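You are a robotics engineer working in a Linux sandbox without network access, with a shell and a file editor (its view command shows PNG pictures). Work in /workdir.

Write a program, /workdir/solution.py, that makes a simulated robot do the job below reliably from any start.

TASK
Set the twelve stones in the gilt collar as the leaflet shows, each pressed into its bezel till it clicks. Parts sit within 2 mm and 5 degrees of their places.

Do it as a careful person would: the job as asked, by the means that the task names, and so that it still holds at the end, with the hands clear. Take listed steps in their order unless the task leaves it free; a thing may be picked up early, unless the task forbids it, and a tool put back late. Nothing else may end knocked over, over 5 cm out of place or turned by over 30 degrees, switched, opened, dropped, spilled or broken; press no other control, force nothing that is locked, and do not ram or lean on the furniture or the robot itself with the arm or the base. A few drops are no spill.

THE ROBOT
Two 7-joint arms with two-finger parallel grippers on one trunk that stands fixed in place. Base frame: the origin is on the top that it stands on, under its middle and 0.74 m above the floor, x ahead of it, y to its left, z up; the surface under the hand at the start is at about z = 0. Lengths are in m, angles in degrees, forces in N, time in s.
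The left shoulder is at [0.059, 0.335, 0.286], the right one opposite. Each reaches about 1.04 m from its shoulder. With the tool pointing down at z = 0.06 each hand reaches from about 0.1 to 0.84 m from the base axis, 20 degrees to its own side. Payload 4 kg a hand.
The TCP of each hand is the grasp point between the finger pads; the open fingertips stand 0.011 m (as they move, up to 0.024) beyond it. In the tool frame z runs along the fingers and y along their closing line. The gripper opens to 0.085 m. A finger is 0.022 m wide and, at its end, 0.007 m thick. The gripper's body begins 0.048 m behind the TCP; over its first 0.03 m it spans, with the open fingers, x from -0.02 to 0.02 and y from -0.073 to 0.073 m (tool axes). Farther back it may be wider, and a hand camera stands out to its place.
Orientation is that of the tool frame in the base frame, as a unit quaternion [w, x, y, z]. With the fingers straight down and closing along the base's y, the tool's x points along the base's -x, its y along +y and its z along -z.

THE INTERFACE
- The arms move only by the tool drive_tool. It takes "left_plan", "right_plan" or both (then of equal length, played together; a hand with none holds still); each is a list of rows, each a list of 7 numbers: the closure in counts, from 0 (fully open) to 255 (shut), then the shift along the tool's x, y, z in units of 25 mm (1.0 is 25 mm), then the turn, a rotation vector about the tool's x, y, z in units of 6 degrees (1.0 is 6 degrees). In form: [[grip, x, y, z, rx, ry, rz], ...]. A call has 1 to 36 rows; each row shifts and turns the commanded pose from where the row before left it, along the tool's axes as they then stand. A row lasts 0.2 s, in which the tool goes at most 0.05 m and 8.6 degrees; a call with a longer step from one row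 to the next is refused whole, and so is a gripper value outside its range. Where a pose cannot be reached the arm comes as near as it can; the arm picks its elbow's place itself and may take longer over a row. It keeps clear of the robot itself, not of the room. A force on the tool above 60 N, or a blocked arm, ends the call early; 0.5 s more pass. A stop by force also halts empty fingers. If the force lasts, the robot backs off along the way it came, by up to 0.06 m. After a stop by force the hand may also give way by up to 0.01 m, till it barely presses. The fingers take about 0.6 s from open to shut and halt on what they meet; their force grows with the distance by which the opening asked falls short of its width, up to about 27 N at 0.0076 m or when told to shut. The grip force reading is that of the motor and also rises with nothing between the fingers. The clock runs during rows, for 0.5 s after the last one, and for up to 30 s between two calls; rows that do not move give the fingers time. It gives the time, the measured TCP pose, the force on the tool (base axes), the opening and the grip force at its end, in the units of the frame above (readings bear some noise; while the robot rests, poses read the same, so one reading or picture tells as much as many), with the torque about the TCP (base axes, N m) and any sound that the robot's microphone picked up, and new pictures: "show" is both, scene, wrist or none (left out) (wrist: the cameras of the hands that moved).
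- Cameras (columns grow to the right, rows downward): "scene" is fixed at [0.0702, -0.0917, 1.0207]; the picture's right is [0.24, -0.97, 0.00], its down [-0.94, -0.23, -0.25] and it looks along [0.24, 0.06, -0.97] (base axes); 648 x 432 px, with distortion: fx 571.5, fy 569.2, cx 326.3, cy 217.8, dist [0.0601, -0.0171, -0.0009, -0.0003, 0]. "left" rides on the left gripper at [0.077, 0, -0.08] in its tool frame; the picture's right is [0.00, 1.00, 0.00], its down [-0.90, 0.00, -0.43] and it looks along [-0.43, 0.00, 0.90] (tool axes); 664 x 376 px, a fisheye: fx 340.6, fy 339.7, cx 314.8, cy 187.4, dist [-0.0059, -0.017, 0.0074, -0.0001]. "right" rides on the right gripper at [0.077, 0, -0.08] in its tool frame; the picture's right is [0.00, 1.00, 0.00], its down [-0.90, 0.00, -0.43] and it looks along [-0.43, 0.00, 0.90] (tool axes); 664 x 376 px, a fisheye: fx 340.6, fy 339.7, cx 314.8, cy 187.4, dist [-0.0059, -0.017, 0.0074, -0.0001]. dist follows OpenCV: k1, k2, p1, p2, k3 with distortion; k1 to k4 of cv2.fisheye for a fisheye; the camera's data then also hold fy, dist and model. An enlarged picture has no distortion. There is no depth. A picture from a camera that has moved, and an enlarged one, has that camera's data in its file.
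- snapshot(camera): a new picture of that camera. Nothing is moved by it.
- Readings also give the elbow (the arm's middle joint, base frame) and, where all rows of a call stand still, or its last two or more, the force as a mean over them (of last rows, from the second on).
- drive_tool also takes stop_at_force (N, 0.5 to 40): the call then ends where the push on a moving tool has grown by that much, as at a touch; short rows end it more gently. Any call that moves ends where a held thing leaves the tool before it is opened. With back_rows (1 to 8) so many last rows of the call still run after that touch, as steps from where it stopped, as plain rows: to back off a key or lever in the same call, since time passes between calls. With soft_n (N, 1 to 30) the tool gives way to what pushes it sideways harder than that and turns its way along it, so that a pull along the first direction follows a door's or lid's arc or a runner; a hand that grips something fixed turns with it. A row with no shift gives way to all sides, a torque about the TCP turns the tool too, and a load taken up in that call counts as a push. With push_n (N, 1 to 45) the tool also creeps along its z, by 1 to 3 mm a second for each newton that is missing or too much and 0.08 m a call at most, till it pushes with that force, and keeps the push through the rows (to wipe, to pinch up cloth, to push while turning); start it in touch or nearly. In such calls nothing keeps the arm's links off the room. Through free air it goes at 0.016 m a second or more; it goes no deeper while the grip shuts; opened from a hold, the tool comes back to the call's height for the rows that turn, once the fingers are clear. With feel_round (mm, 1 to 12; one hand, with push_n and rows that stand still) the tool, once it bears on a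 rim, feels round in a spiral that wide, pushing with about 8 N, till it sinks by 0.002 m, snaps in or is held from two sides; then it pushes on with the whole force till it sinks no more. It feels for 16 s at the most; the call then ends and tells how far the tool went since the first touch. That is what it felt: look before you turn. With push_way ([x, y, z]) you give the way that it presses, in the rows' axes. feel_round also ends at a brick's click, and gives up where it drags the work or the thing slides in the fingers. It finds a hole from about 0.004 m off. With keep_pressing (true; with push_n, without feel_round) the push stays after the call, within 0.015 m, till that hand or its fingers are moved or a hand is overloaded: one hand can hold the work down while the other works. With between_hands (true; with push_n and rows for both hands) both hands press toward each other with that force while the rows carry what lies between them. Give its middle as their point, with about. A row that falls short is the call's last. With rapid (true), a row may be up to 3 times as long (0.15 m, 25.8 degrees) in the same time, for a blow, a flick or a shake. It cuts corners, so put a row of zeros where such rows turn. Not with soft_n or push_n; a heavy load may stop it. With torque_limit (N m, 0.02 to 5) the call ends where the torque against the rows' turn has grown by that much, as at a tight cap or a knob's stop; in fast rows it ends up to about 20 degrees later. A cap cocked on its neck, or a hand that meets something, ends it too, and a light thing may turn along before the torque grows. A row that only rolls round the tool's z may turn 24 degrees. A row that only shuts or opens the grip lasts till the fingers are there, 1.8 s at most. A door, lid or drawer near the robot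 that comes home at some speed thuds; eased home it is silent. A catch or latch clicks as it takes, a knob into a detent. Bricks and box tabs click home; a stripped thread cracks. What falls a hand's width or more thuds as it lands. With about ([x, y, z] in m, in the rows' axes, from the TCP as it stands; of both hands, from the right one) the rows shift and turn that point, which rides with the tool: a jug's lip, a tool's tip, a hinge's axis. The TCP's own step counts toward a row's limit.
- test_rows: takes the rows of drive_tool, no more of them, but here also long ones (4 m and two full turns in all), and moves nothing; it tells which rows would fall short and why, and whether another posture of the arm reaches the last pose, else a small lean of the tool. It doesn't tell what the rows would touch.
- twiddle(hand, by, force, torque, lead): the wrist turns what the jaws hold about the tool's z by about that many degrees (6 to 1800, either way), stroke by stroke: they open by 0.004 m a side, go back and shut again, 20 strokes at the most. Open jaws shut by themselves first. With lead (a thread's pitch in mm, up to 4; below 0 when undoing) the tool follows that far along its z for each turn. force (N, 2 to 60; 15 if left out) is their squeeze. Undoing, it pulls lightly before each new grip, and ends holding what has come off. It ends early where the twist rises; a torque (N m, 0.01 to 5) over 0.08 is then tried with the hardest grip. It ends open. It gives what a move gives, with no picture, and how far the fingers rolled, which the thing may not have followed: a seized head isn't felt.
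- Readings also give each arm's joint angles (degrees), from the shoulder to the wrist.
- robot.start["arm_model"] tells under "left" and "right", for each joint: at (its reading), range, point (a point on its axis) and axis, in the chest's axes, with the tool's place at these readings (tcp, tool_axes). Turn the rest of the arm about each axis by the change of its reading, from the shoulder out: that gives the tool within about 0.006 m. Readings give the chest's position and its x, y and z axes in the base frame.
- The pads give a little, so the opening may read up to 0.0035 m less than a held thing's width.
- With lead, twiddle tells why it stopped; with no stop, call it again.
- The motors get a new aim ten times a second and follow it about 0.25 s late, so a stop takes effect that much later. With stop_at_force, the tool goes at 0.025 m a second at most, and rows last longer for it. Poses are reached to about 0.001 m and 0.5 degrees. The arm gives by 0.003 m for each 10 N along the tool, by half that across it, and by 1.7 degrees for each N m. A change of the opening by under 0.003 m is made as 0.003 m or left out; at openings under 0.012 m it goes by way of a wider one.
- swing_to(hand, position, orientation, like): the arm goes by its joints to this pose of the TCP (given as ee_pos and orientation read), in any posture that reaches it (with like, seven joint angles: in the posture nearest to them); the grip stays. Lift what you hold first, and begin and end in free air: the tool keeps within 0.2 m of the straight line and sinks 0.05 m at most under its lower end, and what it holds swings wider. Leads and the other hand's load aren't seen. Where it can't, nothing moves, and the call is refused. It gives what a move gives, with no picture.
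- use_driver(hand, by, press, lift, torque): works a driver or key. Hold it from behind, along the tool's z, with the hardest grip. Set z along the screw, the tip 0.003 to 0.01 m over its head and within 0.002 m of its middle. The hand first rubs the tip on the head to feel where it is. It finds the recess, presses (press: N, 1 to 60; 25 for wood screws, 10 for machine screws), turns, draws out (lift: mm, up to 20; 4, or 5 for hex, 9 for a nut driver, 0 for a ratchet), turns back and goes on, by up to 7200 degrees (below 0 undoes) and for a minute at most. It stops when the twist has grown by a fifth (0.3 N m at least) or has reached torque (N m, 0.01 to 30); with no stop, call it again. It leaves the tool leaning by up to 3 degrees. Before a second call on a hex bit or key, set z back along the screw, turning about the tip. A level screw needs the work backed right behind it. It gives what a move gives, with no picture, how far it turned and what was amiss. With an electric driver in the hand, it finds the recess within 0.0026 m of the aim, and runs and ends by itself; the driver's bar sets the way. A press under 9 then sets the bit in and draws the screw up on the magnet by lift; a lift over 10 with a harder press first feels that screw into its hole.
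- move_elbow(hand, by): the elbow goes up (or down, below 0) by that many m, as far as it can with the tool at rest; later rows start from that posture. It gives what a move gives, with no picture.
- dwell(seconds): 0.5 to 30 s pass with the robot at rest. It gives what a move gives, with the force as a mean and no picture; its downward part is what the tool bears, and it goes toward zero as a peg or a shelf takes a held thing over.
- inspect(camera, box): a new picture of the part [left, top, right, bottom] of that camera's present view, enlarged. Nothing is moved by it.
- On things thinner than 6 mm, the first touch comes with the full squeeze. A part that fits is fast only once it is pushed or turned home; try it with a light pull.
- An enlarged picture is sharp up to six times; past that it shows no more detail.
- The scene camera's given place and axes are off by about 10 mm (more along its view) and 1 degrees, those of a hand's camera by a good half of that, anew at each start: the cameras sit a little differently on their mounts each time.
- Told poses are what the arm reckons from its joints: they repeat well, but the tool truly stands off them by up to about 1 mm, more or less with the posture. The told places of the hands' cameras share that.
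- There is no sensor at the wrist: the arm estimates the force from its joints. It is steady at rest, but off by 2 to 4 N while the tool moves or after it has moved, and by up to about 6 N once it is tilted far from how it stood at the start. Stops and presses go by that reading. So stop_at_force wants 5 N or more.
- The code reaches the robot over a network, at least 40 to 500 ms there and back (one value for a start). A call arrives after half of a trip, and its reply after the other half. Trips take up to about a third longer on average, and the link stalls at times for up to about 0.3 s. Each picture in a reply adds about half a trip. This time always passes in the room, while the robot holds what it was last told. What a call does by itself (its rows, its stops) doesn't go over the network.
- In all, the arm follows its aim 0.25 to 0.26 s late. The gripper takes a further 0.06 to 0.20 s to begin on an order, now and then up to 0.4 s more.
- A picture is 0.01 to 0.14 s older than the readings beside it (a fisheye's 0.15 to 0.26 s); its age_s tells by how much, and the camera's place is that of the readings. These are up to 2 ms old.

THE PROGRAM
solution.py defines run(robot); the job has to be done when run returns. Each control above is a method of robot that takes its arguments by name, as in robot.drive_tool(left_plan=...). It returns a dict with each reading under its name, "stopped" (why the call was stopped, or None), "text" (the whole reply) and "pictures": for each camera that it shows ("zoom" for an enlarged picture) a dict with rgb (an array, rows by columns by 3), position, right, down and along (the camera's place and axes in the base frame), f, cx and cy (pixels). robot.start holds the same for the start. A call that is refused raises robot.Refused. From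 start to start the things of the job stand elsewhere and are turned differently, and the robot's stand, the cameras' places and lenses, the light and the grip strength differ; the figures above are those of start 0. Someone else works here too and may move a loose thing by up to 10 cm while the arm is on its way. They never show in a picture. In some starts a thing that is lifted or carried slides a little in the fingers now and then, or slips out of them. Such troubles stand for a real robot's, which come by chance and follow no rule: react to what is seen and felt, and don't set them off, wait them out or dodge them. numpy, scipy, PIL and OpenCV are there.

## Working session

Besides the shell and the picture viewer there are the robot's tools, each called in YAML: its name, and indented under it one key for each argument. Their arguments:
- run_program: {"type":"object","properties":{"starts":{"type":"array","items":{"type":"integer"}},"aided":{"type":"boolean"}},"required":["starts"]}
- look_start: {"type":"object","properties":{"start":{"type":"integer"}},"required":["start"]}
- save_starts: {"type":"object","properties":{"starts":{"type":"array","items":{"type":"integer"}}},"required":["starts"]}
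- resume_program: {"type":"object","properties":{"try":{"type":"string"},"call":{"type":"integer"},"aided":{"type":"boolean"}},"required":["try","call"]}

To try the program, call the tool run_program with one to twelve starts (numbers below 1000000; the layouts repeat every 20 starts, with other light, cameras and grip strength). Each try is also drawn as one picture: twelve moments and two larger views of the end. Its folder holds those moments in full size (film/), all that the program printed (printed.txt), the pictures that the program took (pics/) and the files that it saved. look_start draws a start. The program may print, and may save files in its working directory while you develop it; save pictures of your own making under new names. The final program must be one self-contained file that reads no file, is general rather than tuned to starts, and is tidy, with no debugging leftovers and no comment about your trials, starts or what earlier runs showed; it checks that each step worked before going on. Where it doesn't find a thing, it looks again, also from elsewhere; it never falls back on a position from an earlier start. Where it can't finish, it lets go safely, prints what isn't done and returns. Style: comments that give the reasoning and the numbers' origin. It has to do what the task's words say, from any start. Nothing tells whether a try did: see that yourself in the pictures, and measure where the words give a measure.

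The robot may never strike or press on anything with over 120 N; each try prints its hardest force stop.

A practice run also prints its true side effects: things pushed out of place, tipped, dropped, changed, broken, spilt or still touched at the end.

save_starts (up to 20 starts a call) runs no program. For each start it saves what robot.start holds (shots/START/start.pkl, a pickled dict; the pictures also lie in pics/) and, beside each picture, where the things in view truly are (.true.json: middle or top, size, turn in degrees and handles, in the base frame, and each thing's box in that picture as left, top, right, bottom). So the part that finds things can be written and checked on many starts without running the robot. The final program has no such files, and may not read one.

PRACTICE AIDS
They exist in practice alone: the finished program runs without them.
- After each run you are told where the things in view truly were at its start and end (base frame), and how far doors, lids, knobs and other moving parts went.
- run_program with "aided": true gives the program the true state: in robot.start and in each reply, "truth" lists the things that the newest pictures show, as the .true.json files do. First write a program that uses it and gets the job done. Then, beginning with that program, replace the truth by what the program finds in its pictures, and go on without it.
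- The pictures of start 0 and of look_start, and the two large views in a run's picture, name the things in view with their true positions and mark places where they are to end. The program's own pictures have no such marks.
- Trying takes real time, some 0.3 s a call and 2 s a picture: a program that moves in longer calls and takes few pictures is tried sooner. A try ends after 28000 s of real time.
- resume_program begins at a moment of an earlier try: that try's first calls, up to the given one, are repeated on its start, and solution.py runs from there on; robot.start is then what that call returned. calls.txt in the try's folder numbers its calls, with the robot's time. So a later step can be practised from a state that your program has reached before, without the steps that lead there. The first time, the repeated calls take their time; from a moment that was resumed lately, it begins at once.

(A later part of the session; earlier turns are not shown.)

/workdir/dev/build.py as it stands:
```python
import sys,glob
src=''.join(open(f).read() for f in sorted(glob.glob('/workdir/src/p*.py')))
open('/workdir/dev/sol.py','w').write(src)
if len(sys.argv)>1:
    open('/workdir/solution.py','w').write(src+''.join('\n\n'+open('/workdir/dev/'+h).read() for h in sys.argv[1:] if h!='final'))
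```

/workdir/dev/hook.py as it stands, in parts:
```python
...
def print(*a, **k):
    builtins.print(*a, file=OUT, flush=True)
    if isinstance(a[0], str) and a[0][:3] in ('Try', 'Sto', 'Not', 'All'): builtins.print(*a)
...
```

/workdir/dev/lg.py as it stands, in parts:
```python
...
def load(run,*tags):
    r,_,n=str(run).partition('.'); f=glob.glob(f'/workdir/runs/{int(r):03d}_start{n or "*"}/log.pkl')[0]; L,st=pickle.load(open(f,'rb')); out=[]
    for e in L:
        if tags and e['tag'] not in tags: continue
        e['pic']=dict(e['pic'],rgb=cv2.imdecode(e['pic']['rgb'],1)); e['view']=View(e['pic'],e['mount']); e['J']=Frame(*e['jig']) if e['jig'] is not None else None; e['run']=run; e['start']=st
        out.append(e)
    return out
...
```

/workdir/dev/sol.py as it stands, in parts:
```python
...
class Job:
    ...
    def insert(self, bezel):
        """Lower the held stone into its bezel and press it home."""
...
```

```bash
cd /workdir; cat src/p4_arm.py
```

```text
# ---------------------------------------------------------------------------------- planning

class Room:
    """What a hand and its arm must keep clear of: the table, boxes, upright posts and rods."""

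    def __init__(self):
        self.boxes, self.posts, self.rods = [], [], []

    def add_box(self, origin, axes, low, high):
        low, high = np.array(low), np.array(high)
        self.boxes.append((origin + axes @ (low + high) / 2, axes, (high - low) / 2))

    def add_post(self, foot, radius, top):
        self.posts.append((foot[0], foot[1], radius, top))

    def add_trunk(self):
        """The trunk's foot, neck, plate and pole, measured in pictures."""
        self.add_post((0, 0), 0.05, 0.048)
        self.add_post((0, 0), 0.04, 0.09)
        self.add_box(np.zeros(3), np.eye(3), (-0.14, -0.028, 0.088), (0.077, 0.028, 0.11))
        self.rods.append((np.array([-0.005, 0, 0.11]), np.array([-0.25, 0, 0.95]), 0.028))

    def add_jig(self, jig):
        self.add_box(jig.origin, jig.axes, -BOARD, BOARD)
        self.add_post(jig.to_base([DISC_U, 0, 0]), DISC_RADIUS, JIG_TOP)
        for side in (1, -1):   # the four stops, 64 mm long and 13 mm wide
            u, v = np.sort(side * np.array([0.106, 0.12])), (-0.033, 0.033)
            self.add_box(jig.origin, jig.axes, (u[0], v[0], 0), (u[1], v[1], JIG_TOP))
            self.add_box(jig.origin, jig.axes, (v[0], u[0], 0), (v[1], u[1], JIG_TOP))

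    def add_easel(self, foot, right, left):
        """A leaning face like the leaflet's, with all that is behind it."""
        axes = foot.axes @ Rotation.from_euler('y', LEAFLET_LEAN, degrees=True).as_matrix()
        length = LEAFLET_HEIGHT / np.cos(np.radians(LEAFLET_LEAN))
        self.add_box(foot.origin, axes, (0, right, -0.1), (0.2, left, length))

    def distance(self, points):
        """From each point to the nearest thing; below 0 inside it."""
        x, y, z = np.moveaxis(points, -1, 0)
        nearest = z.copy()
        for middle, axes, half in self.boxes:
            out = abs((points - middle) @ axes) - half
            nearest = np.minimum(nearest, norm(np.maximum(out, 0)) + np.minimum(out.max(-1), 0))
        for post_x, post_y, radius, top in self.posts:
            aside, over = np.hypot(x - post_x, y - post_y) - radius, z - top
            outside = (aside > 0) & (over > 0)
            nearest = np.minimum(nearest, np.where(outside, np.hypot(aside, over),
                                                   np.maximum(aside, over)))
        for start, end, radius in self.rods:
            nearest = np.minimum(nearest, rod_distance(points, start, end) - radius)
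        return nearest

    def hides(self, points, eye):
        """Whether something stands between the points and a camera."""
        share = np.linspace(0.04, 1, 60)[:, None, None]
        return (self.distance(points + (eye - points) * share) < 0).any(0)


def rod_distance(points, start, end):
    way = end - start
    share = ((points - start) * way).sum(-1) / (way * way).sum(-1)
    return norm(points - start - np.clip(share, 0, 1)[..., None] * way)


def hand_body(opening):
    """The hand as balls [x, y, z, radius] in the tool frame, from the description and from
    pictures of one hand taken by the other. The radii hold a margin, 1 mm at the fingers."""
    half, tip = opening / 2 / MM, tip_reach(opening) / MM
    balls = [(0, 0, -z, 43) for z in (80, 110, 140, 170, 200, 230, 260)]
    balls += [(0, 0, -310, 62), (-42, 0, -102, 31), (82, 0, -100, 31), (55, 0, -105, 24)]
    for side in (1, -1):
        for back, thick in ((0, 7), (10, 7.5), (20, 12)):
            balls += [(x, side * (half + y), tip - back, 1)
                      for x in (-11, -4, 4, 11) for y in (0, thick)]
        balls += [(x, side * (half + 13), tip - back, 16) for x in (-7, 7) for back in (34, 50)]
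        balls += [(0, side * (half / 2 + 32), -50, 25), (0, side * 48, -75, 26),
                  (55, side * 22, -155, 33)]
    return np.array(balls) * MM


def hand_gap(poses, body, room):
    """The clearance of the hand alone at each pose."""
    centres = poses[:, None, :3] + body[:, :3] @ tool_axes(poses).transpose(0, 2, 1)
    return (room.distance(centres) - body[:, 3]).min(1)


class Arm:
    """One arm's kinematics, for many postures at once. Joint angles are in radians."""
    LINK_RADIUS = 0.06
    LIMIT_MARGIN = np.radians(5)

    def __init__(self, start, name):
        model = start['arm_model'][name]
        chest, axes = np.array(start['chest position']), np.array(start['chest axes'])
        self.home = np.radians(model['at'])
        self.low, self.high = np.radians(model['range']).T
        self.points = np.array(model['point']) @ axes + chest
        self.axes = unit(np.array(model['axis']) @ axes)
        self.tcp = np.array(model['tcp']) @ axes + chest
        self.tool = Rotation.from_matrix((np.array(model['tool_axes']) @ axes).T).as_matrix()
        self.column = np.array([*self.points[0, :2], self.points[1, 2]])
        self.dice = np.random.default_rng(0)

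    def forward(self, angles):
        """The TCP, the tool's axes, and each joint's point and axis."""
        turn, shift = np.tile(np.eye(3), (len(angles), 1, 1)), np.zeros((len(angles), 3))
        points, axes = [], []
        for point, axis, angle in zip(self.points, self.axes, (angles - self.home).T):
            points.append(turn @ point + shift)
            axes.append(turn @ axis)
            turn = turn @ Rotation.from_rotvec(np.outer(angle, axis)).as_matrix()
            shift = points[-1] - turn @ point
        return turn @ self.tcp + shift, turn @ self.tool, np.stack(points, 1), np.stack(axes, 1)

    def approach(self, angles, poses, steps):
        """Steps of least joint motion toward the poses, which is how the robot follows rows.
        Returns the angles, and whether they are there and clear of the joints' ends."""
        for step in range(steps + 1):
            tcp, tool, points, axes = self.forward(angles)
            twist = Rotation.from_matrix(tool_axes(poses) @ tool.transpose(0, 2, 1)).as_rotvec()
            error = np.hstack([poses[:, :3] - tcp, twist])
            if step == steps:
                return angles, (norm(error) < 0.002) & (self.slack(angles) > self.LIMIT_MARGIN)
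            effect = np.concatenate([np.cross(axes, tcp[:, None] - points), axes], -1)
            square = effect.transpose(0, 2, 1) @ effect + 1e-5 * np.eye(6)
            change = (effect @ np.linalg.solve(square, error[..., None]))[..., 0]
            angles = angles + change / np.maximum(1, abs(change).max(1, keepdims=True) / 0.4)

    def may_reach(self, poses):
        """The elbow's range keeps the wrist, 0.31 m behind the TCP, in a shell round the shoulder."""
        span = norm(poses[:, :3] - 0.31 * tool_axes(poses)[..., 2] - self.column)
        return (span > 0.275) & (span < 0.72)

    def slack(self, angles):
        return np.minimum(angles - self.low, self.high - angles).min(1)

    def postures(self, poses):
        """A posture for each pose, from a random one with the elbow up, and whether it is good."""
        spread = np.array([0.8, 0.5, 0.8, 0.3, 0.6, 0.4, 3.0])
        angles = self.home + spread * self.dice.normal(size=(len(poses), 7))
        angles, _ = self.approach(angles, poses, 25)
        return self.approach(np.radians(wrap(np.degrees(angles))), poses, 0)

    def gap(self, angles, body, room):
        """The clearance of hand and arm from the room, and of the hand from the upper arm."""
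        tcp, tool, points, _ = self.forward(angles)
        centres = tcp[:, None] + body[:, :3] @ tool.transpose(0, 2, 1)
        shoulder, elbow, wrist = points[:, 1:2], points[:, 3:4], points[:, 5:6]
        share = np.linspace(0, 1, 7)[:, None]
        links = np.concatenate([shoulder + (elbow - shoulder) * share[3:],
                                elbow + (wrist - elbow) * share[1:-1]], 1)
        free = np.minimum(room.distance(centres), rod_distance(centres, shoulder, elbow) - 0.05)
        return np.minimum((free - body[:, 3]).min(1), room.distance(links).min(1) - self.LINK_RADIUS)

    def trace(self, angles, routes, body, room):
        """Follow each route (a row of poses) from its posture. Returns the last postures and a
        cost: joint travel, nearness to the joints' ends, and infinity where it does not go."""
        angles, cost = angles.copy(), np.zeros(len(angles))
        slack, gap = self.slack(angles), self.gap(angles, body, room)
        for start, end in zip(routes.transpose(1, 0, 2), routes.transpose(1, 0, 2)[1:]):
            way = end - start
            counts = np.ceil(np.maximum(norm(way[:, :3]) / 0.025, norm(way[:, 3:]) / 12))
            for step in range(1, int(counts.max()) + 1):
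                live = np.flatnonzero(np.isfinite(cost) & (counts >= step))
                if len(live) == 0:
                    break
                poses = start[live] + way[live] * (step / counts[live, None])
                moved, good = self.approach(angles[live], poses, 2)
                needed = np.minimum(gap[live] - 0.2 * MM, 0)   # a hand that is too near may leave
                gap[live] = self.gap(moved, body, room)
                good &= gap[live] > needed
                cost[live] += np.where(good, 0.15 * abs(moved - angles[live]).max(1), np.inf)
                angles[live] = moved
                slack[live] = np.minimum(slack[live], self.slack(moved))
        return angles, cost + 0.5 * ramp(slack, np.radians(25), 0) + self.awkwardness(angles)

    def awkwardness(self, angles):
        """A low elbow comes near the things on the table. An arm that is twisted, or bent
        backward at the shoulder, soon runs out of turn."""
        elbow = self.forward(angles)[2][:, 3]
        twist = abs(angles[:, [0, 2, 4]]).max(1)
        return (ramp(elbow[:, 2] - self.column[2], 0.25, 0.0) + ramp(twist, 1.9, 3.0)
                + 1.2 * ramp(angles[:, 1], -0.05, -0.4))

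    def swing_is_clear(self, start, end, body, room):
        """A swing moves all joints evenly; it keeps 15 mm more than rows do once under way. It
        must be well within the robot's own bounds, or the robot may take a way of its own."""
        share = np.linspace(0, 1, 26)
        angles = start + np.outer(share, end - start)
        tcp = self.forward(angles)[0]
        if (rod_distance(tcp, tcp[0], tcp[-1] + 1e-6).max() > 0.16
                or tcp[:, 2].min() < tcp[[0, -1], 2].min() - 0.03):
            return False
        margin = 0.015 * ramp(np.minimum(share, 1 - share), 0, 0.2)
        return (self.gap(angles[1:], body, room) > margin[1:]).all()

    def stations(self, body, room):
        """Random poses in free air round the shoulder, and a posture for each."""
        low, high = (-2.6, 0.2, 0.2, -180, -30), (2.6, 0.75, 0.55, 180, 30)
        bearing, radius, *rest = self.dice.uniform(low, high, (700, 5)).T
        poses = np.column_stack([self.column[0] + radius * np.cos(bearing),
                                 self.column[1] + radius * np.sin(bearing), *rest])
        angles, good = self.postures(poses)
        good &= self.gap(angles, body, room) > 0.03
        return poses[good], angles[good]


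# ------------------------------------------------------------------------------------ moving

class Hand:
    """One hand of the robot: its rows, its camera, and getting it from place to place."""

    def __init__(self, robot, name):
        self.robot, self.name = robot, name
        self.arm = Arm(robot.start, name)
        self.reading = robot.start
        self.lens = robot.start['pictures'][name]
        self.mount = np.zeros(6)
        self.jig = None             # where this hand's camera sees the jig, once calibrated
        # A cost for using this hand, which grows where its camera fails or is overexposed.
        self.doubt = 6.0 * float((self.lens['rgb'].min(-1) > 247).mean())
        self.parked = None          # the arm's angles when it was last out of the way
        self.opening = FULL_OPENING
        self.squeeze = False
        self.clicked = False        # whether a click was heard since this was last cleared
        self.aim = self.measured()  # rows go on from the commanded pose, which is not told
        self.aim_is_stale = False

    def read(self, name):
        return np.array(self.reading[f'{self.name}_{name}'])

    def measured(self):
        w, x, y, z = self.read('orientation')
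        return self.read('ee_pos'), Rotation.from_quat([x, y, z, w])

    def pose(self):
        axes = self.aim[1].as_matrix()
        turn = np.arctan2([-axes[0, 1], axes[2, 0]], [axes[1, 1], -axes[2, 2]])
        return np.r_[self.aim[0], np.degrees(turn)]

    def angles(self):
        return np.radians(self.read('joint angles'))

    def closure(self):
        return 255 if self.squeeze else round(255 * (1 - self.opening / FULL_OPENING))

    def rows_to(self, poses, stride, degrees=7.5):
        """Rows through the poses, of at most stride and degrees each, and the aim after each."""
        rows, aims, (place, turn) = [], [], self.aim
        start = self.pose()
        for end in poses:
            count = int(np.ceil(max(norm(end[:3] - start[:3]) / stride,
                                    norm(end[3:] - start[3:]) / degrees, 1e-3)))
            for pose in np.linspace(start, end, count + 1)[1:]:
                aims.append((pose[:3], Rotation.from_matrix(tool_axes(pose))))
                shift = turn.inv().apply(pose[:3] - place) / 0.025
                twist = (turn.inv() * aims[-1][1]).as_rotvec(degrees=True) / 6
                rows.append([self.closure(), *shift.tolist(), *twist.tolist()])
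                place, turn = aims[-1]
            start = end
        return rows, aims

    def drive(self, rows, **options):
        self.reading = self.robot.drive_tool(**{f'{self.name}_plan': rows}, **options)
        self.clicked |= any(word in str(self.reading.get('heard')) for word in ('snap', 'click'))
        return self.reading['stopped']

    def rest(self, count=1, **options):
        return self.drive([[self.closure(), 0, 0, 0, 0, 0, 0]] * count, **options)

    def follow(self, poses, stride, **options):
        """Drive through the poses, whose yaws go on from the present one. Returns why the robot
        stopped, or None."""
        rows, aims = self.rows_to(poses, stride)
        for first in range(0, len(rows), 36):
            stopped = self.drive(rows[first:first + 36], **options)
            if stopped:
                self.aim, self.aim_is_stale = self.measured(), True
                return stopped
        self.aim = aims[-1]
        return None

    def move(self, pose, stride=0.02, **options):
        """Drive straight to a pose, by the shorter turn."""
        pose, yaw = np.array(pose), self.pose()[3]
        pose[3] = yaw + wrap(pose[3] - yaw)
        return self.follow([pose], stride, **options)

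    def settle(self):
        """In free air, pull the supposed aim toward the measured pose. Friction scatters that by
        half a millimetre, so it is followed fully only when the aim is known to be off."""
        place, turn = self.measured()
        far = self.aim_is_stale or norm(place - self.aim[0]) > 1.5 * MM
        gain = 1.0 if far else 0.3
        twist = (self.aim[1].inv() * turn).as_rotvec()
        self.aim = (self.aim[0] + gain * (place - self.aim[0]),
                    self.aim[1] * Rotation.from_rotvec(gain * twist))
        self.aim_is_stale = False

    def rise(self, by):
        stopped = self.move(raised(self.pose(), by))
        self.settle()
        return stopped

    def open_to(self, opening):
        self.opening, self.squeeze = opening, False
        self.rest()

    def shut(self):
        self.squeeze = True
        self.rest()
        self.opening = float(self.read('width'))

    def ways_by_rows(self, routes, hub):
        """Ways to each route's first pose: either way round in yaw; level or over a height;
        straight, or bent over the hub or to a side. Returns the ways, their routes' numbers and
        a cost for the detour. A load stays as low as it can."""
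        here, ways, numbers, costs = self.pose(), [], [], []
        for number, goal in enumerate(routes[:, 0]):
            short = wrap(goal[3] - here[3])
            middle = (here[:2] + goal[:2]) / 2
            aside = 0.1 * unit(np.cross(UP, goal[:3] - here[:3]))[:2]
            bends = [(middle, 0, 0), (hub[:2], 0, 0.1)]
            if self.squeeze:
                bends += [(middle + aside, 0, 0.15), (middle - aside, 0, 0.15), (hub[:2], 0.2, 3)]
            else:
                bends += [(middle, 0.2, 0.1), (hub[:2], 0.36, 0.2)]
            for turn in (short, short - np.copysign(360, short)):
                end = np.r_[goal[:3], here[3] + turn, goal[4]]
                for place, height, cost in bends:
                    way = np.array([here, here, (here + end) / 2, end, end])
                    way[1:4, 2] = max(here[2], end[2], height)
                    way[2, :2] = place
                    ways.append(way)
                    numbers.append(number)
                    costs.append(cost)
        return np.array(ways), np.array(numbers), np.array(costs)

    def options_by_swing(self, routes, costs, room, body):
        """Postures from which the routes can be followed, as (cost, route's number, angles),
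        cheapest first."""
        numbers = np.arange(360) % len(routes)
        angles, good = self.arm.postures(routes[numbers, 0])
        good &= self.arm.gap(angles, body, room) > 0
        if not good.any():
            return []
        numbers, angles = numbers[good], angles[good]
        total = costs[numbers] + self.arm.trace(angles, routes[numbers], body, room)[1]
        total += 0.15 * abs(angles - self.angles()).max(1)
        return [(total[k], numbers[k], angles[k]) for k in total.argsort() if np.isfinite(total[k])]

    def swing(self, pose, angles):
        x, y, z, w = Rotation.from_matrix(tool_axes(pose)).as_quat().tolist()
        try:
            self.reading = self.robot.swing_to(hand=self.name, position=pose[:3].tolist(),
                                               orientation=[w, x, y, z],
                                               like=np.degrees(angles).tolist())
        except self.robot.Refused:
            return False
        self.aim, self.aim_is_stale = (pose[:3], Rotation.from_matrix(tool_axes(pose))), False
        return True

    def swing_to_one(self, goals, body, room):
        """Swing to one of the goals (cost, pose, angles), by way of stations where that is needed.
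        Only the swings of the cheapest chain are checked, and struck out if they do not go.
        Returns the goal's number, or None."""
        costs, poses, angles = map(np.array, zip(*goals))
        more_poses, more_angles = self.arm.stations(body, room)
        poses = np.vstack([poses, more_poses, self.pose()])
        angles = np.vstack([angles, more_angles, self.angles()])
        lengths = (0.15 + 0.15 * abs(angles[:, None] - angles).max(-1)
                   + norm(poses[:, None, :3] - poses[:, :3]) ** 2)
        at = len(poses) - 1
        lengths[:, at] = np.inf
        is_clear = cache(lambda a, b: self.arm.swing_is_clear(angles[a], angles[b], body, room))
        for _ in range(500):
            total, before = dijkstra(lengths, indices=at, return_predecessors=True)
            chain = [int((total[:len(costs)] + costs).argmin())]
            if np.isinf(total[chain[0]]):
                break
            while chain[0] != at:
                chain.insert(0, int(before[chain[0]]))
            if len(chain) == 1:
                return at
            swings = list(zip(chain, chain[1:]))
            bad = next((swing for swing in swings if not is_clear(*swing)), None)
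            if bad is None and self.swing(poses[chain[1]], angles[chain[1]]):
                at = chain[1]
                self.arrive(self.reading['stopped'], poses[at])
            else:
                start, end = bad or swings[0]
                lengths[start, end] = np.inf
                lengths[:, end] += 0.02   # what blocks one swing to a place often blocks others
        return None

    def can_follow(self, poses):
        """Whether the robot, too, finds these poses in reach, tried in long rows."""
        rows, _ = self.rows_to(poses, 0.1, 25)
        reply = self.robot.test_rows(**{f'{self.name}_plan': rows[:36]})
        return 'fall short' not in reply['text']

    def go(self, routes, costs, room, hub):
        """Go to the first pose of a route that the arm can follow to its end, the cheapest that
        it finds. Rows are preferred; a swing changes the posture, and may end higher up. Returns
        the route's number, or None where there is no way."""
        body, stride = hand_body(self.opening), 0.02 if self.squeeze else 0.04
        ways, numbers, detours = self.ways_by_rows(routes[:24], hub)
        onward = routes[numbers, 1:] - routes[numbers, :1] + ways[:, -1:]
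        starts = np.tile(self.angles(), (len(ways), 1))
        total = costs[numbers] + detours + self.arm.trace(
            starts, np.concatenate([ways, onward], 1), body, room)[1]
        by_rows = next((k for k in total.argsort()[:4]
                        if np.isfinite(total[k]) and self.can_follow(ways[k, 1:])), None)
        worth = np.inf if by_rows is None else total[by_rows] - (3.0 if self.squeeze else 0.7)
        goals = []
        for lift in (0.0, 0.12) if worth > costs.min() + 0.4 else ():
            longer = np.concatenate([raised(routes[:, :1], lift), routes], 1)
            goals += [(cost + lift, longer[number, 0], angles, number) for cost, number, angles
                      in self.options_by_swing(longer, costs, room, body)[:25] if cost + lift < worth]
        start = self.angles()
        reached = self.swing_to_one([goal[:3] for goal in goals], body, room) if goals else None
        if reached is not None:
            number = goals[reached][3]
            self.arrive(self.move(routes[number, 0], stride), routes[number, 0])
            return number
        if by_rows is None or (self.angles() != start).any():
            return None
        self.arrive(self.follow(straightened(ways[by_rows]), stride), ways[by_rows, -1])
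        return numbers[by_rows]

    def reach(self, routes, costs, room, hub):
        """As go; where there is no way from here, try from higher up and from over the hub."""
        over_hub = np.array([[[*hub[:2], 0.3, yaw, 0]] for yaw in range(0, 360, 30)])
        for stations in (None, raised(self.pose(), 0.1)[None, None], over_hub):
            if stations is None or self.go(stations, np.zeros(len(stations)), room, hub) is not None:
                number = self.go(routes, costs, room, hub)
                if number is not None:
                    return number
        raise Trouble(f'the {self.name} arm finds no clear way to {routes[0, 0, :3].round(3)}')

    def arrive(self, stopped, goal):
        if not stopped and norm(self.read('ee_pos') - goal[:3]) > 2 * MM:
            self.rest(3)   # after a long sweep the arm may still be catching up
        self.settle()
        if stopped or norm(self.read('ee_pos') - goal[:3]) > 0.008:
            raise Trouble(f'the {self.name} hand stopped on its way: {stopped or "it fell short"}')

    def look(self, box=None):
        """A picture from the hand's camera: the whole, or the box enlarged."""
        if box is None:
            return View(self.robot.snapshot(camera=self.name)['pictures'][self.name], self.mount)
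        reply = self.robot.inspect(camera=self.name, box=[int(edge) for edge in box])
        return View(reply['pictures']['zoom'], self.mount)

    def look_round(self, point, half):
        """An enlarged picture of what lies within about half (m) of a point."""
        place, turn = self.measured()
        down = np.cross(CAMERA_ALONG, [0, 1, 0])
        now = dict(self.lens, position=place + turn.apply(CAMERA), right=turn.apply([0, 1, 0]),
                   down=turn.apply(down), along=turn.apply(CAMERA_ALONG))
        view = View(now, self.mount)
        size = np.array(view.rgb.shape[1::-1])
        pixels = min(half / MM * view.pixels_per_mm(point), size[1] / 2)
        middle = np.clip(view.project(point), pixels, size - pixels)
        return self.look([*(middle - pixels), *(middle + pixels)])

    def in_own_way(self, points, eye):
        """Whether the fingers stand between the points and this hand's camera."""
        place, turn = self.measured()
        eye, points = turn.inv().apply(eye - place), turn.inv().apply(points - place)
        x, y, z = np.moveaxis(eye + unit(points - eye) * np.linspace(0.05, 0.16, 45)[:, None, None], -1, 0)
        outside = abs(y) - self.opening / 2
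        return ((abs(x) < 0.02) & (z < tip_reach(self.opening) + 0.002)
                & (outside > -0.002) & (outside < 0.03)).any(0)


def straightened(way):
    """The poses of a way after its first, without those that repeat the one before."""
    keep = [end for start, end in zip(way, way[1:]) if abs(end - start).max() > 1e-4]
    return keep or [way[-1]]
```

```bash
cd /workdir; cat dev/hook.py dev/dropexp.py dev/lg.py dev/sum.sh; head -60 runs/015_start39/log.txt | cut -c1-200
```

```text
# ---- development only: logging
import pickle, sys, traceback
np.set_printoptions(precision=4, suppress=True, linewidth=170)
LOG = []; JOB = []
import builtins
OUT = open('log.txt', 'w')
def print(*a, **k):
    builtins.print(*a, file=OUT, flush=True)
    if isinstance(a[0], str) and a[0][:3] in ('Try', 'Sto', 'Not', 'All'): builtins.print(*a)
class Proxy:
    def __init__(s, r): s.r = r; s.start = r.start; s.Refused = r.Refused; s.truth = r.start.get('truth'); s.n = 0
    def __getattr__(s, name):
        def call(**k):
            fr = [f.name for f in traceback.extract_stack()[:-1] if f.name not in ('call', 'drive', 'follow', 'run', '_run', 'work', '<module>', 'look', 'look_round')][-3:]
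            s.n += 1
            try: rep = getattr(s.r, name)(**k)
            except s.Refused as e: print(s.n, 'REFUSED', name, fr, e); raise
            if 'truth' in rep:
                s.truth = rep['truth']
                for t in s.truth or []:
                    if t.get('tilt', 0) > 4 and name in ('inspect', 'snapshot'): print('   TILTED', t)
            if name in ('drive_tool', 'swing_to'):
                h = k.get('hand') or ('left' if 'left_plan' in k else 'right')
                o = {a: b for a, b in k.items() if a in ('push_n', 'stop_at_force', 'feel_round')}
                print(s.n, '%.0f' % rep['time_s'], '/'.join(fr), h[0], 'swing' if name == 'swing_to' else len(k[h + '_plan']), o or '', np.array(rep[h + '_ee_pos']), 'F', rep[h + '_ft_force'], 'w', rep[h + '_width'], rep[h + '_finger_force'],
                      'q', np.round(rep[h + '_joint angles']).astype(int).tolist(), 'STOP ' + rep['stopped'] if rep['stopped'] else '', 'HEARD %s' % rep['heard'] if rep.get('heard') else '', flush=True)
                if 'feel_round' in k: print('    ', [l for l in rep['text'].split('\n') if 'fe' in l[:12] or 'touch' in l])
            elif name == 'test_rows' and 'short' in rep['text']: print(s.n, 'TEST', rep['text'][:300])
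            return rep
        return call
_look = Hand.look
def look(s, box=None):
    v = _look(s, box); j = JOB[0]
    fr = [f.name for f in traceback.extract_stack()[:-1] if f.name != 'look_round'][-1]
    pic = dict(v.picture); pic['rgb'] = cv2.imencode('.png', pic['rgb'])[1]
    p, R = s.measured()
    LOG.append(dict(n=s.robot.n, tag=fr, hand=s.name, pic=pic, mount=s.mount.copy(), p=p, R=R.as_matrix(), opening=s.opening, held=j.held, jig=j.jig.values if j.jig else None,
                    leaflet=j.leaflet.values if j.leaflet else None, truth=s.robot.truth, done=len(j.done), loose=[(t.kind.name, t.foot) for t in j.loose],
                    q={h.name: h.angles() for h in j.hands}))
    return v
Hand.look = look
def spy(owner, name, show):
    f = owner[name] if isinstance(owner, dict) else getattr(owner, name)
    def g(*a, **k):
        r = f(*a, **k); print('   >', name, show(r, *a)); return r
    owner.__setitem__(name, g) if isinstance(owner, dict) else setattr(owner, name, g)
G = globals()
spy(G, 'fit_mount', lambda r, *a: (r[0] * 1000, r[1].values, r[2]))
spy(G, 'find_leaflet', lambda r, *a: (r[0].values, r[1]))
spy(G, 'measure_felt', lambda r, *a: r and r[0].mean())
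spy(G, 'fit_bezel', lambda r, *a: ((r[0] - a[2])[:2] * 1000, round(r[1], 2), 'held', JOB[0].held * 1000))
spy(Job, 'stones_in', lambda r, *a: [(t.kind.name, (t.foot * 1000).round().astype(int).tolist()) for t in r])
spy(Job, 'choose', lambda r, *a: (r[0].kind.name, r[0].foot, r[1].name))
spy(Job, 'height_of', lambda r, *a: round((r - FLOOR) * 1000, 2))
spy(G, 'is_seated', lambda r, *a: r)
_run = run
_init = Job.__init__
def init(s, robot): _init(s, robot); JOB.append(s)
Job.__init__ = init
def run(robot):
    try: _run(Proxy(robot))
    finally: pickle.dump((LOG, {k: v for k, v in robot.start.items()}), open('log.pkl', 'wb'))
# ---- development only: let stones go on the way, and see how they land
RNG = np.random.default_rng(); ARM = [False]; DROPS = []
_drive = Hand.drive
def drive(s, rows, **o):
    if ARM[0] and s.squeeze and len(rows) >= 5 and not o:
        ARM[0] = False
        i = int(RNG.integers(max(0, len(rows) - 6), len(rows))) if RNG.random() < .6 else int(RNG.integers(0, len(rows)))
        s.squeeze = False; s.opening += .005
        rows = [list(r) for r in rows[:i + 2]]
        for r in rows[max(0, i - 1):]: r[0] = s.closure()
        _drive(s, rows); s.aim, s.aim_is_stale = s.measured(), True; JOB[0].held = None
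        raise Trouble('dropped')
    return _drive(s, rows, **o)
Hand.drive = drive
def truth_stones(j):
    return [t for t in j.robot.truth or [] if t['name'].endswith(' stone')]
def dropped_look(j, t): j.hand.look_round(np.array([*t['centre'][:2], t['foot_top_z'][0]]), 0.055)
def work(s):
    s.locate_jig(); s.use(s.hands[0]); s.locate_leaflet(); s.survey(at_least=4)
    k = int(RNG.choice([0, 3, 5, 7]))
    for b in BEZELS[:k]: s.fill(b)
    rest = BEZELS[k:]; todo = list(s.loose); others = []
    for b in rest:
        try:
            s.loose = [t for t in s.loose if t.foot[2] == 0]
            stone, hand = s.choose(b.kind); s.use(hand); s.pick(stone)
            if abs(hand.pose()[4]) > 3: s.empty_hand(b.kind); continue
            ARM[0] = True; s.carry_to(b)
            ARM[0] = False; s.empty_hand(b.kind); continue
        except Trouble as t:
            ARM[0] = False
            if str(t) != 'dropped':
                print('other', t)
                try: s.empty_hand(b.kind)
                except Trouble: pass
                continue
        p = hand.read('ee_pos'); keep = list(s.loose)
        try:
            hand.rise(.03); hand.open_to(FULL_OPENING); s.look_from(*s.jig.from_base(p)[:2], .26, 0); s.loose = keep
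            T = [t for t in truth_stones(s) if t['name'].startswith(b.kind.name) and all(norm(np.array(t['centre'][:2]) - x) > .003 for x in others + [q.foot[:2] for q in keep] + [s.seat(d)[:2] for d in s.done])]
            t = min(T, key=lambda t: norm(np.array(t['centre'][:2]) - p[:2])); c = np.array(t['centre']); others.append(c[:2])
            builtins.print('DROP', b.kind.name, 'uv', (s.jig.from_base(c)[:2] * 1000).round(), 'went', round(norm((c - p)[:2]) * 1000), 'tilt', t['tilt'], 'z', t['foot_top_z'], file=OUT, flush=True)
            hand.open_to(2 * b.kind.radius + .012)
            y0 = hand.pose()[3]
            for dy in (0, 90):
                turns = np.column_stack([y0 + dy + np.array([0, 15, -15, 180, 165, 195]), np.zeros(6)])
                poses = poses_for(np.array([c[0], c[1], CARRY_HEIGHT + TIP_HEIGHT + .004]), turns, [0, 0, .024])
                s.reach(hand, poses[:, None], np.arange(6) * .1); dropped_look(s, t); LOG[-1]['target'] = t
        except (Trouble, ValueError) as e: print('other2', e)
Job.work = work
Job.check = lambda s: None
import sys,pickle,glob; sys.path.insert(0,'/workdir/dev')
from sol import *
np.set_printoptions(precision=3,suppress=True,linewidth=170)
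KN={k.name:k for k in KINDS}
def load(run,*tags):
    r,_,n=str(run).partition('.'); f=glob.glob(f'/workdir/runs/{int(r):03d}_start{n or "*"}/log.pkl')[0]; L,st=pickle.load(open(f,'rb')); out=[]
    for e in L:
        if tags and e['tag'] not in tags: continue
        e['pic']=dict(e['pic'],rgb=cv2.imdecode(e['pic']['rgb'],1)); e['view']=View(e['pic'],e['mount']); e['J']=Frame(*e['jig']) if e['jig'] is not None else None; e['run']=run; e['start']=st
        out.append(e)
    return out
def dots(im,uv,c,r=1.3):
    for u,v in uv:
        if abs(u)<5000 and abs(v)<5000: cv2.circle(im,(int(u*16),int(v*16)),int(r*16),c,-1,cv2.LINE_AA,4)
def text(im,s,y=22,sc=.7):
    cv2.putText(im,s,(4,y),0,sc,(0,0,0),4); cv2.putText(im,s,(4,y),0,sc,(255,255,0),1)
def mont(ims,cols,name='a',size=500,h=None):
    h=h or size
    ims=[cv2.resize(i,(size,h),interpolation=cv2.INTER_AREA) for i in ims]
    while len(ims)%cols: ims.append(ims[0]*0)
    cv2.imwrite(f'/workdir/tmp/{name}.png',np.vstack([np.hstack(ims[i:i+cols]) for i in range(0,len(ims),cols)])[:,:,::-1])
def tstones(e):
    return [(Stone(KN[t['name'].split()[0]],np.array([*t['centre'][:2],t['foot_top_z'][0]])),t) for t in e['truth'] or [] if t['name'].endswith(' stone')]
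class FR:
    def __init__(s,st): s.start=st
def job_of(e):
    j=Job(FR(e['start'])); j.jig=e['J']; j.leaflet=Frame(*e['leaflet']) if e['leaflet'] is not None else None; j.done=BEZELS[:e['done']]
    for h in j.hands:
        h.reading=dict(h.reading); h.reading[h.name+'_joint angles']=np.degrees(e['q'][h.name])
        if h.name==e['hand']:
            j.hand=h; h.mount=e['mount']; h.opening=e['opening']; h.reading[h.name+'_ee_pos']=e['p']; h.reading[h.name+'_orientation']=np.roll(Rotation.from_matrix(e['R']).as_quat(),1)
    j.held=e['held']
    return j
#!/bin/bash
for d in /workdir/runs/$1_start*; do f=$d/log.txt; echo "== $(basename $d) $(tail -1 $f)"; grep -nE "Trying|TILTED|REFUSED|TEST|Stopped|feel_round|press_on_dome/move|Traceback|Error|thud|is_seated False|leaves|left the" $f | cut -c1-${2:-200}; grep -A1 "insert/move.*stop_at" $f | grep height_of | awk '{printf "%s ",$3}'; echo; grep "fit_bezel" $f | sed -E "s/.*\]\), ([0-9.]+), 'held.*/\1/" | tr '\n' ' '; echo;  grep "HEARD" $f | grep -o "push_n': [0-9]*\|HEARD.*" | sed "s/push_n': //; s/HEARD snap/s/" | tr '\n' ' '; echo; done
1 2 locate_jig/rise/move r 5  [ 0.4588 -0.2901  0.443 ] F [0.2, -0.4, 1.1] w 0.0851 0.0 q [-38, 28, -80, 66, 29, 106, 148]  
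2 4 locate_jig/rise/move l 5  [0.5344 0.0972 0.357 ] F [1.4, -0.1, -0.6] w 0.0851 0.1 q [12, 33, -29, 55, 15, 95, 144]  
4 11 reach/reach/go l 26  [0.0591 0.7095 0.4203] F [1.0, -0.6, 0.9] w 0.0851 0.1 q [-58, 10, 41, 77, -7, 95, 98]  
5 11 calibrate/open_to/rest r 1  [ 0.459  -0.2901  0.4421] F [0.1, -0.3, 1.2] w 0.0851 0.0 q [-38, 28, -80, 66, 29, 106, 147]  
7 15 go/swing_to_one/swing r swing  [ 0.3987 -0.0001  0.2121] F [-1.2, 0.2, 0.9] w 0.0851 0.1 q [8, 54, -65, 71, 29, 90, 113]  
8 16 reach/go/move r 1  [0.3988 0.0001 0.2129] F [-1.8, 0.4, 1.2] w 0.0851 0.0 q [8, 54, -65, 71, 29, 90, 113]  
   > measure_felt 0.90625
   > fit_mount (array([-0.0253, -0.8002,  8.2705,  5.5987, -1.0486, -0.0914]), array([ 0.3821, -0.0051,  0.0567]), 0.519337578552549)
11 19 reach/reach/go r 11  [ 0.363  -0.0394  0.1793] F [-0.8, -1.1, 1.3] w 0.0851 0.1 q [-1, 50, -80, 101, 51, 76, 148]  
   > measure_felt 1.0
   > fit_mount (array([-4.3422,  1.2341,  8.9055,  6.0922, -0.9423,  3.5053]), array([ 0.3839, -0.0098, -0.1713]), 0.453428982808745)
14 26 reach/reach/go r 27  [ 0.3677 -0.0387  0.2105] F [1.1, -1.5, -0.2] w 0.0851 0.1 q [-1, 14, -44, 122, 1, 25, 19]  
   > measure_felt 1.0
   > fit_mount (array([-4.9737,  1.1736,  9.1451,  6.2993, -1.0384,  3.4945]), array([ 0.3842, -0.0104, -0.1866]), 0.6317314771640188)
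17 29 reach/reach/go r 9  [ 0.4121 -0.0051  0.1909] F [-0.5, -2.1, 1.7] w 0.0851 0.1 q [36, 27, -12, 94, 10, 55, -43]  
   > measure_felt 0.9583333333333334
   > fit_mount (array([-4.7626,  1.2222,  9.2176,  5.5062, -0.7877,  4.25  ]), array([ 0.3845, -0.0101, -0.2088]), 0.9532081081314385)
20 36 reach/reach/go r 29  [ 0.4332 -0.01    0.3759] F [0.4, -1.0, 1.3] w 0.0851 0.0 q [17, 24, -47, 72, 28, 85, 118]  
   > find_leaflet (array([ 0.5494, -0.0227, -3.2088]), np.float32(0.69738334))
22 37 survey/open_to/rest r 1  [ 0.4333 -0.0101  0.3756] F [-0.2, -1.1, 1.2] w 0.0851 0.0 q [17, 24, -47, 72, 28, 85, 118]  
24 44 reach/reach/go r 30  [ 0.38   -0.2103  0.2524] F [0.0, -0.7, 2.4] w 0.0851 0.1 q [3, 0, -23, 120, 9, 47, -32]  
   > stones_in [('blue', [374, -198, 0]), ('green', [310, -203, 0]), ('teal', [203, -227, 0]), ('white', [230, -178, 0])]
27 54 reach/reach/go r 27  [ 0.2677 -0.1902  0.2533] F [-1.7, 0.7, 1.0] w 0.0851 0.1 q [-30, 15, -67, 112, 5, 74, 140]  
   > stones_in [('green', [310, -204, 0]), ('teal', [203, -229, 0]), ('blue', [374, -199, 0]), ('red', [179, -40, 0]), ('red', [221, -363, 0]), ('white', [211, -77, 0]), ('white', [230, -180, 0])]
30 59 reach/reach/go r 11  [0.2689 0.1701 0.2522] F [-2.0, -0.4, 0.9] w 0.0851 0.1 q [39, 48, -50, 60, 20, 88, 100]  
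   > stones_in [('red', [179, -36, 0]), ('white', [367, 237, 0]), ('white', [344, 200, 0]), ('green', [433, 233, 0]), ('white', [203, 99, 0]), ('white', [210, -74, 0])]
33 66 reach/reach/go r 25  [0.3813 0.1896 0.2523] F [-0.5, -1.7, 1.9] w 0.0851 0.1 q [67, 39, 5, 62, 11, 72, -67]  
   > stones_in [('blue', [546, 242, 0]), ('green', [433, 233, 0]), ('white', [366, 237, 0]), ('white', [343, 200, 0]), ('white', [204, 100, 0])]
   > choose ('teal', array([ 0.2029, -0.2287,  0.    ]), 'left')
36 76 go/swing_to_one/swing r swing  [ 0.243  -0.2416  0.3022] F [1.8, 0.8, 2.3] w 0.0851 0.1 q [-30, -11, -36, 116, -12, 80, -35]  
37 79 go/swing_to_one/swing r swing  [ 0.0597 -0.71    0.42  ] F [1.0, -0.6, 1.0] w 0.0851 0.0 q [-84, 9, 8, 76, -1, 95, -28]  
38 80 reach/go/move r 1  [ 0.0602 -0.7098  0.4201] F [0.9, -0.7, 0.7] w 0.0851 0.1 q [-84, 9, 8, 76, -1, 95, -29]  
39 80 calibrate/open_to/rest l 1  [0.0593 0.7098 0.4199] F [0.9, 0.0, 1.2] w 0.0851 0.1 q [-58, 10, 41, 77, -6, 95, 98]  
41 88 reach/reach/go l 32  [ 0.3594 -0.0105  0.2123] F [-0.1, 0.9, 2.1] w 0.0851 0.1 q [18, 36, -45, 86, 19, 72, 116]  
   > measure_felt 1.0
   > fit_mount (array([ 0.01  , -1.1855,  3.8195, 11.9618, -7.6093, -2.3883]), array([ 0.3906, -0.0077, -0.2545]), 0.4887133802929519)
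44 92 reach/reach/go l 11  [ 0.3707 -0.0425  0.1809] F [0.6, 0.3, 0.8] w 0.0851 0.1 q [33, 33, -27, 89, 16, 61, 56]  
   > measure_felt 1.0
   > fit_mount (array([-2.2344, -5.3309,  2.2641, 11.8353, -8.6655, -3.165 ]), array([ 0.3859, -0.0101, -0.2508]), 0.5325556815979472)
47 96 reach/reach/go l 11  [0.3686 0.0193 0.2103] F [2.4, -0.8, -1.3] w 0.0851 0.1 q [20, 12, -22, 121, -9, 24, 26]  
   > measure_felt 1.0
   > fit_mount (array([-2.1213, -6.7456,  1.6186, 10.8015, -7.2062, -4.9108]), array([ 0.3846, -0.0101, -0.0731]), 0.8178546726172612)
50 99 reach/reach/go l 9  [ 0.412  -0.015   0.1911] F [1.0, -1.1, 1.1] w 0.0851 0.1 q [51, 28, 7, 92, -1, 56, -34]  
   > measure_felt 1.0
   > fit_mount (array([-1.8745, -6.9422,  1.1254, 11.6795, -7.2118, -5.0686]), array([ 0.384 , -0.0103, -0.086 ]), 1.1338517202485028)
52 101 pick/open_to/rest l 1  [ 0.4119 -0.0151  0.1909] F [1.1, -1.1, 1.5] w 0.0414 0.0 q [51, 28, 7, 92, -1, 56, -34]  
54 104 reach/reach/go l 11  [ 0.2026 -0.2286  0.0739] F [1.2, -1.4, 1.7] w 0.0422 0.1 q [77, 49, 2, 76, -2, 56, -59]  
   > stones_in [('teal', [201, -229, 0])]
57 107 reach/reach/go l 2  [ 0.2014 -0.2282  0.073 ] F [1.0, -0.3, 0.7] w 0.0414 0.0 q [77, 49, 2, 76, -2, 55, -59]  
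58 109 _run_code/pick/move l 10 {'stop_at_force': 8} [ 0.2014 -0.2274  0.0271] F [0.3, -0.8, 1.0] w 0.0414 0.1 q [77, 53, 2, 77, -2, 50, -59]  
59 111 pick/shut/rest l 1  [ 0.2014 -0.2274  0.0274] F [0.3, -0.5, 1.4] w 0.03 24.8 q [77, 53, 2, 77, -2, 50, -59]  
60 112 _run_code/pick/move l 3  [ 0.2009 -0.2285  0.0748] F [1.0, -0.2, 0.8] w 0.03 24.6 q [77, 49, 2, 76, -2, 56, -59]  
62 114 reach/reach/go l 4  [ 0.2366 -0.1603  0.0748] F [1.1, -0.3, 0.3] w 0.0357 0.0 q [73, 43, 6, 89, -5, 48, -66]  
63 115 _run_code/rise/move l 2  [ 0.2359 -0.1607  0.1043] F [0.8, -1.5, 0.2] w 0.0357 0.2 q [74, 40, 6, 87, -5, 53, -66]  
64 116 _run_code/open_to/rest l 1  [ 0.2364 -0.1607  0.1042] F [0.8, -0.4, 0.4] w 0.0847 0.2 q [74, 40, 6, 87, -5, 53, -66]  
66 119 reach/reach/go l 6  [ 0.1836 -0.1606  0.1631] F [0.2, 0.0, 1.2] w 0.0847 0.0 q [95, 34, 15, 91, 8, 55, -87]  
   > stones_in [('teal', [168, -220, 0]), ('green', [310, -203, 0]), ('blue', [375, -198, 0]), ('red', [181, -38, 0]), ('white', [212, -75, 0]), ('white', [231, -179, 0])]
other2 min() iterable argument is empty
   > choose ('red', array([ 0.2211, -0.3626,  0.    ]), 'left')
68 122 pick/open_to/rest l 1  [ 0.1833 -0.1606  0.1627] F [0.5, 0.2, 0.1] w 0.0372 0.2 q [94, 34, 15, 91, 8, 55, -87]  
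```

```bash
cd /workdir; tail -12 runs/015_start39/log.txt | cut -c1-180; ls runs/015_start39; python3 - <<'E'
import sys; sys.path.insert(0,'dev')
from lg import *
for r in ('15.39','14.19','15.36'):
    L=load(r)
    print(r,len(L),sum(bool(e['truth']) for e in L), 'truth' in L[0]['start'])
E
python3 dev/build.py hook.py
```

```text
   > stones_in [('white', [211, -76, 0])]
227 351 reach/reach/go l 2  [ 0.2109 -0.0766  0.0753] F [0.6, 0.5, 1.5] w 0.0274 0.1 q [58, 36, -16, 106, 14, 40, 112]  
228 354 _run_code/pick/move l 10 {'stop_at_force': 8} [ 0.211 -0.076  0.029] F [0.6, -0.5, 0.2] w 0.0274 0.0 q [60, 41, -14, 108, 17, 32, 110]  
229 354 pick/shut/rest l 1  [ 0.211  -0.0761  0.0292] F [0.7, -0.6, 0.5] w 0.0148 24.7 q [60, 41, -14, 108, 17, 32, 110]  
230 356 _run_code/pick/move l 3  [ 0.2114 -0.0755  0.0757] F [0.8, -0.1, 0.5] w 0.0148 24.5 q [59, 36, -14, 107, 13, 39, 113]  
232 359 reach/reach/go l 11  [0.3308 0.068  0.0751] F [0.7, -0.8, 0.8] w 0.0201 0.1 q [40, 30, -5, 118, 5, 32, 102]  
233 360 _run_code/rise/move l 2  [0.3314 0.0676 0.1055] F [1.3, -0.1, 0.8] w 0.0201 0.1 q [41, 26, -4, 116, 3, 38, 103]  
234 361 _run_code/open_to/rest l 1  [0.3315 0.0675 0.1055] F [0.1, -0.9, 1.1] w 0.0851 0.1 q [41, 26, -4, 116, 3, 38, 103]  
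236 364 reach/reach/go l 8  [0.3841 0.0678 0.1625] F [-1.4, -0.8, 2.8] w 0.0851 0.0 q [24, 33, -14, 92, -1, 67, 145]  
   > stones_in [('blue', [396, 108, 16]), ('green', [387, -32, 24]), ('white', [268, 68, 16]), ('white', [337, 160, 0]), ('white', [359, 225, 0])]
other2 min() iterable argument is empty
Not set: teal, red, red, blue, blue, green, green, white, white, white, white, white.
calls.txt
film
film.png
log.pkl
log.txt
pics
printed.txt
solution.py
15.39 36 14 True
14.19 38 38 True
15.36 58 58 True
```

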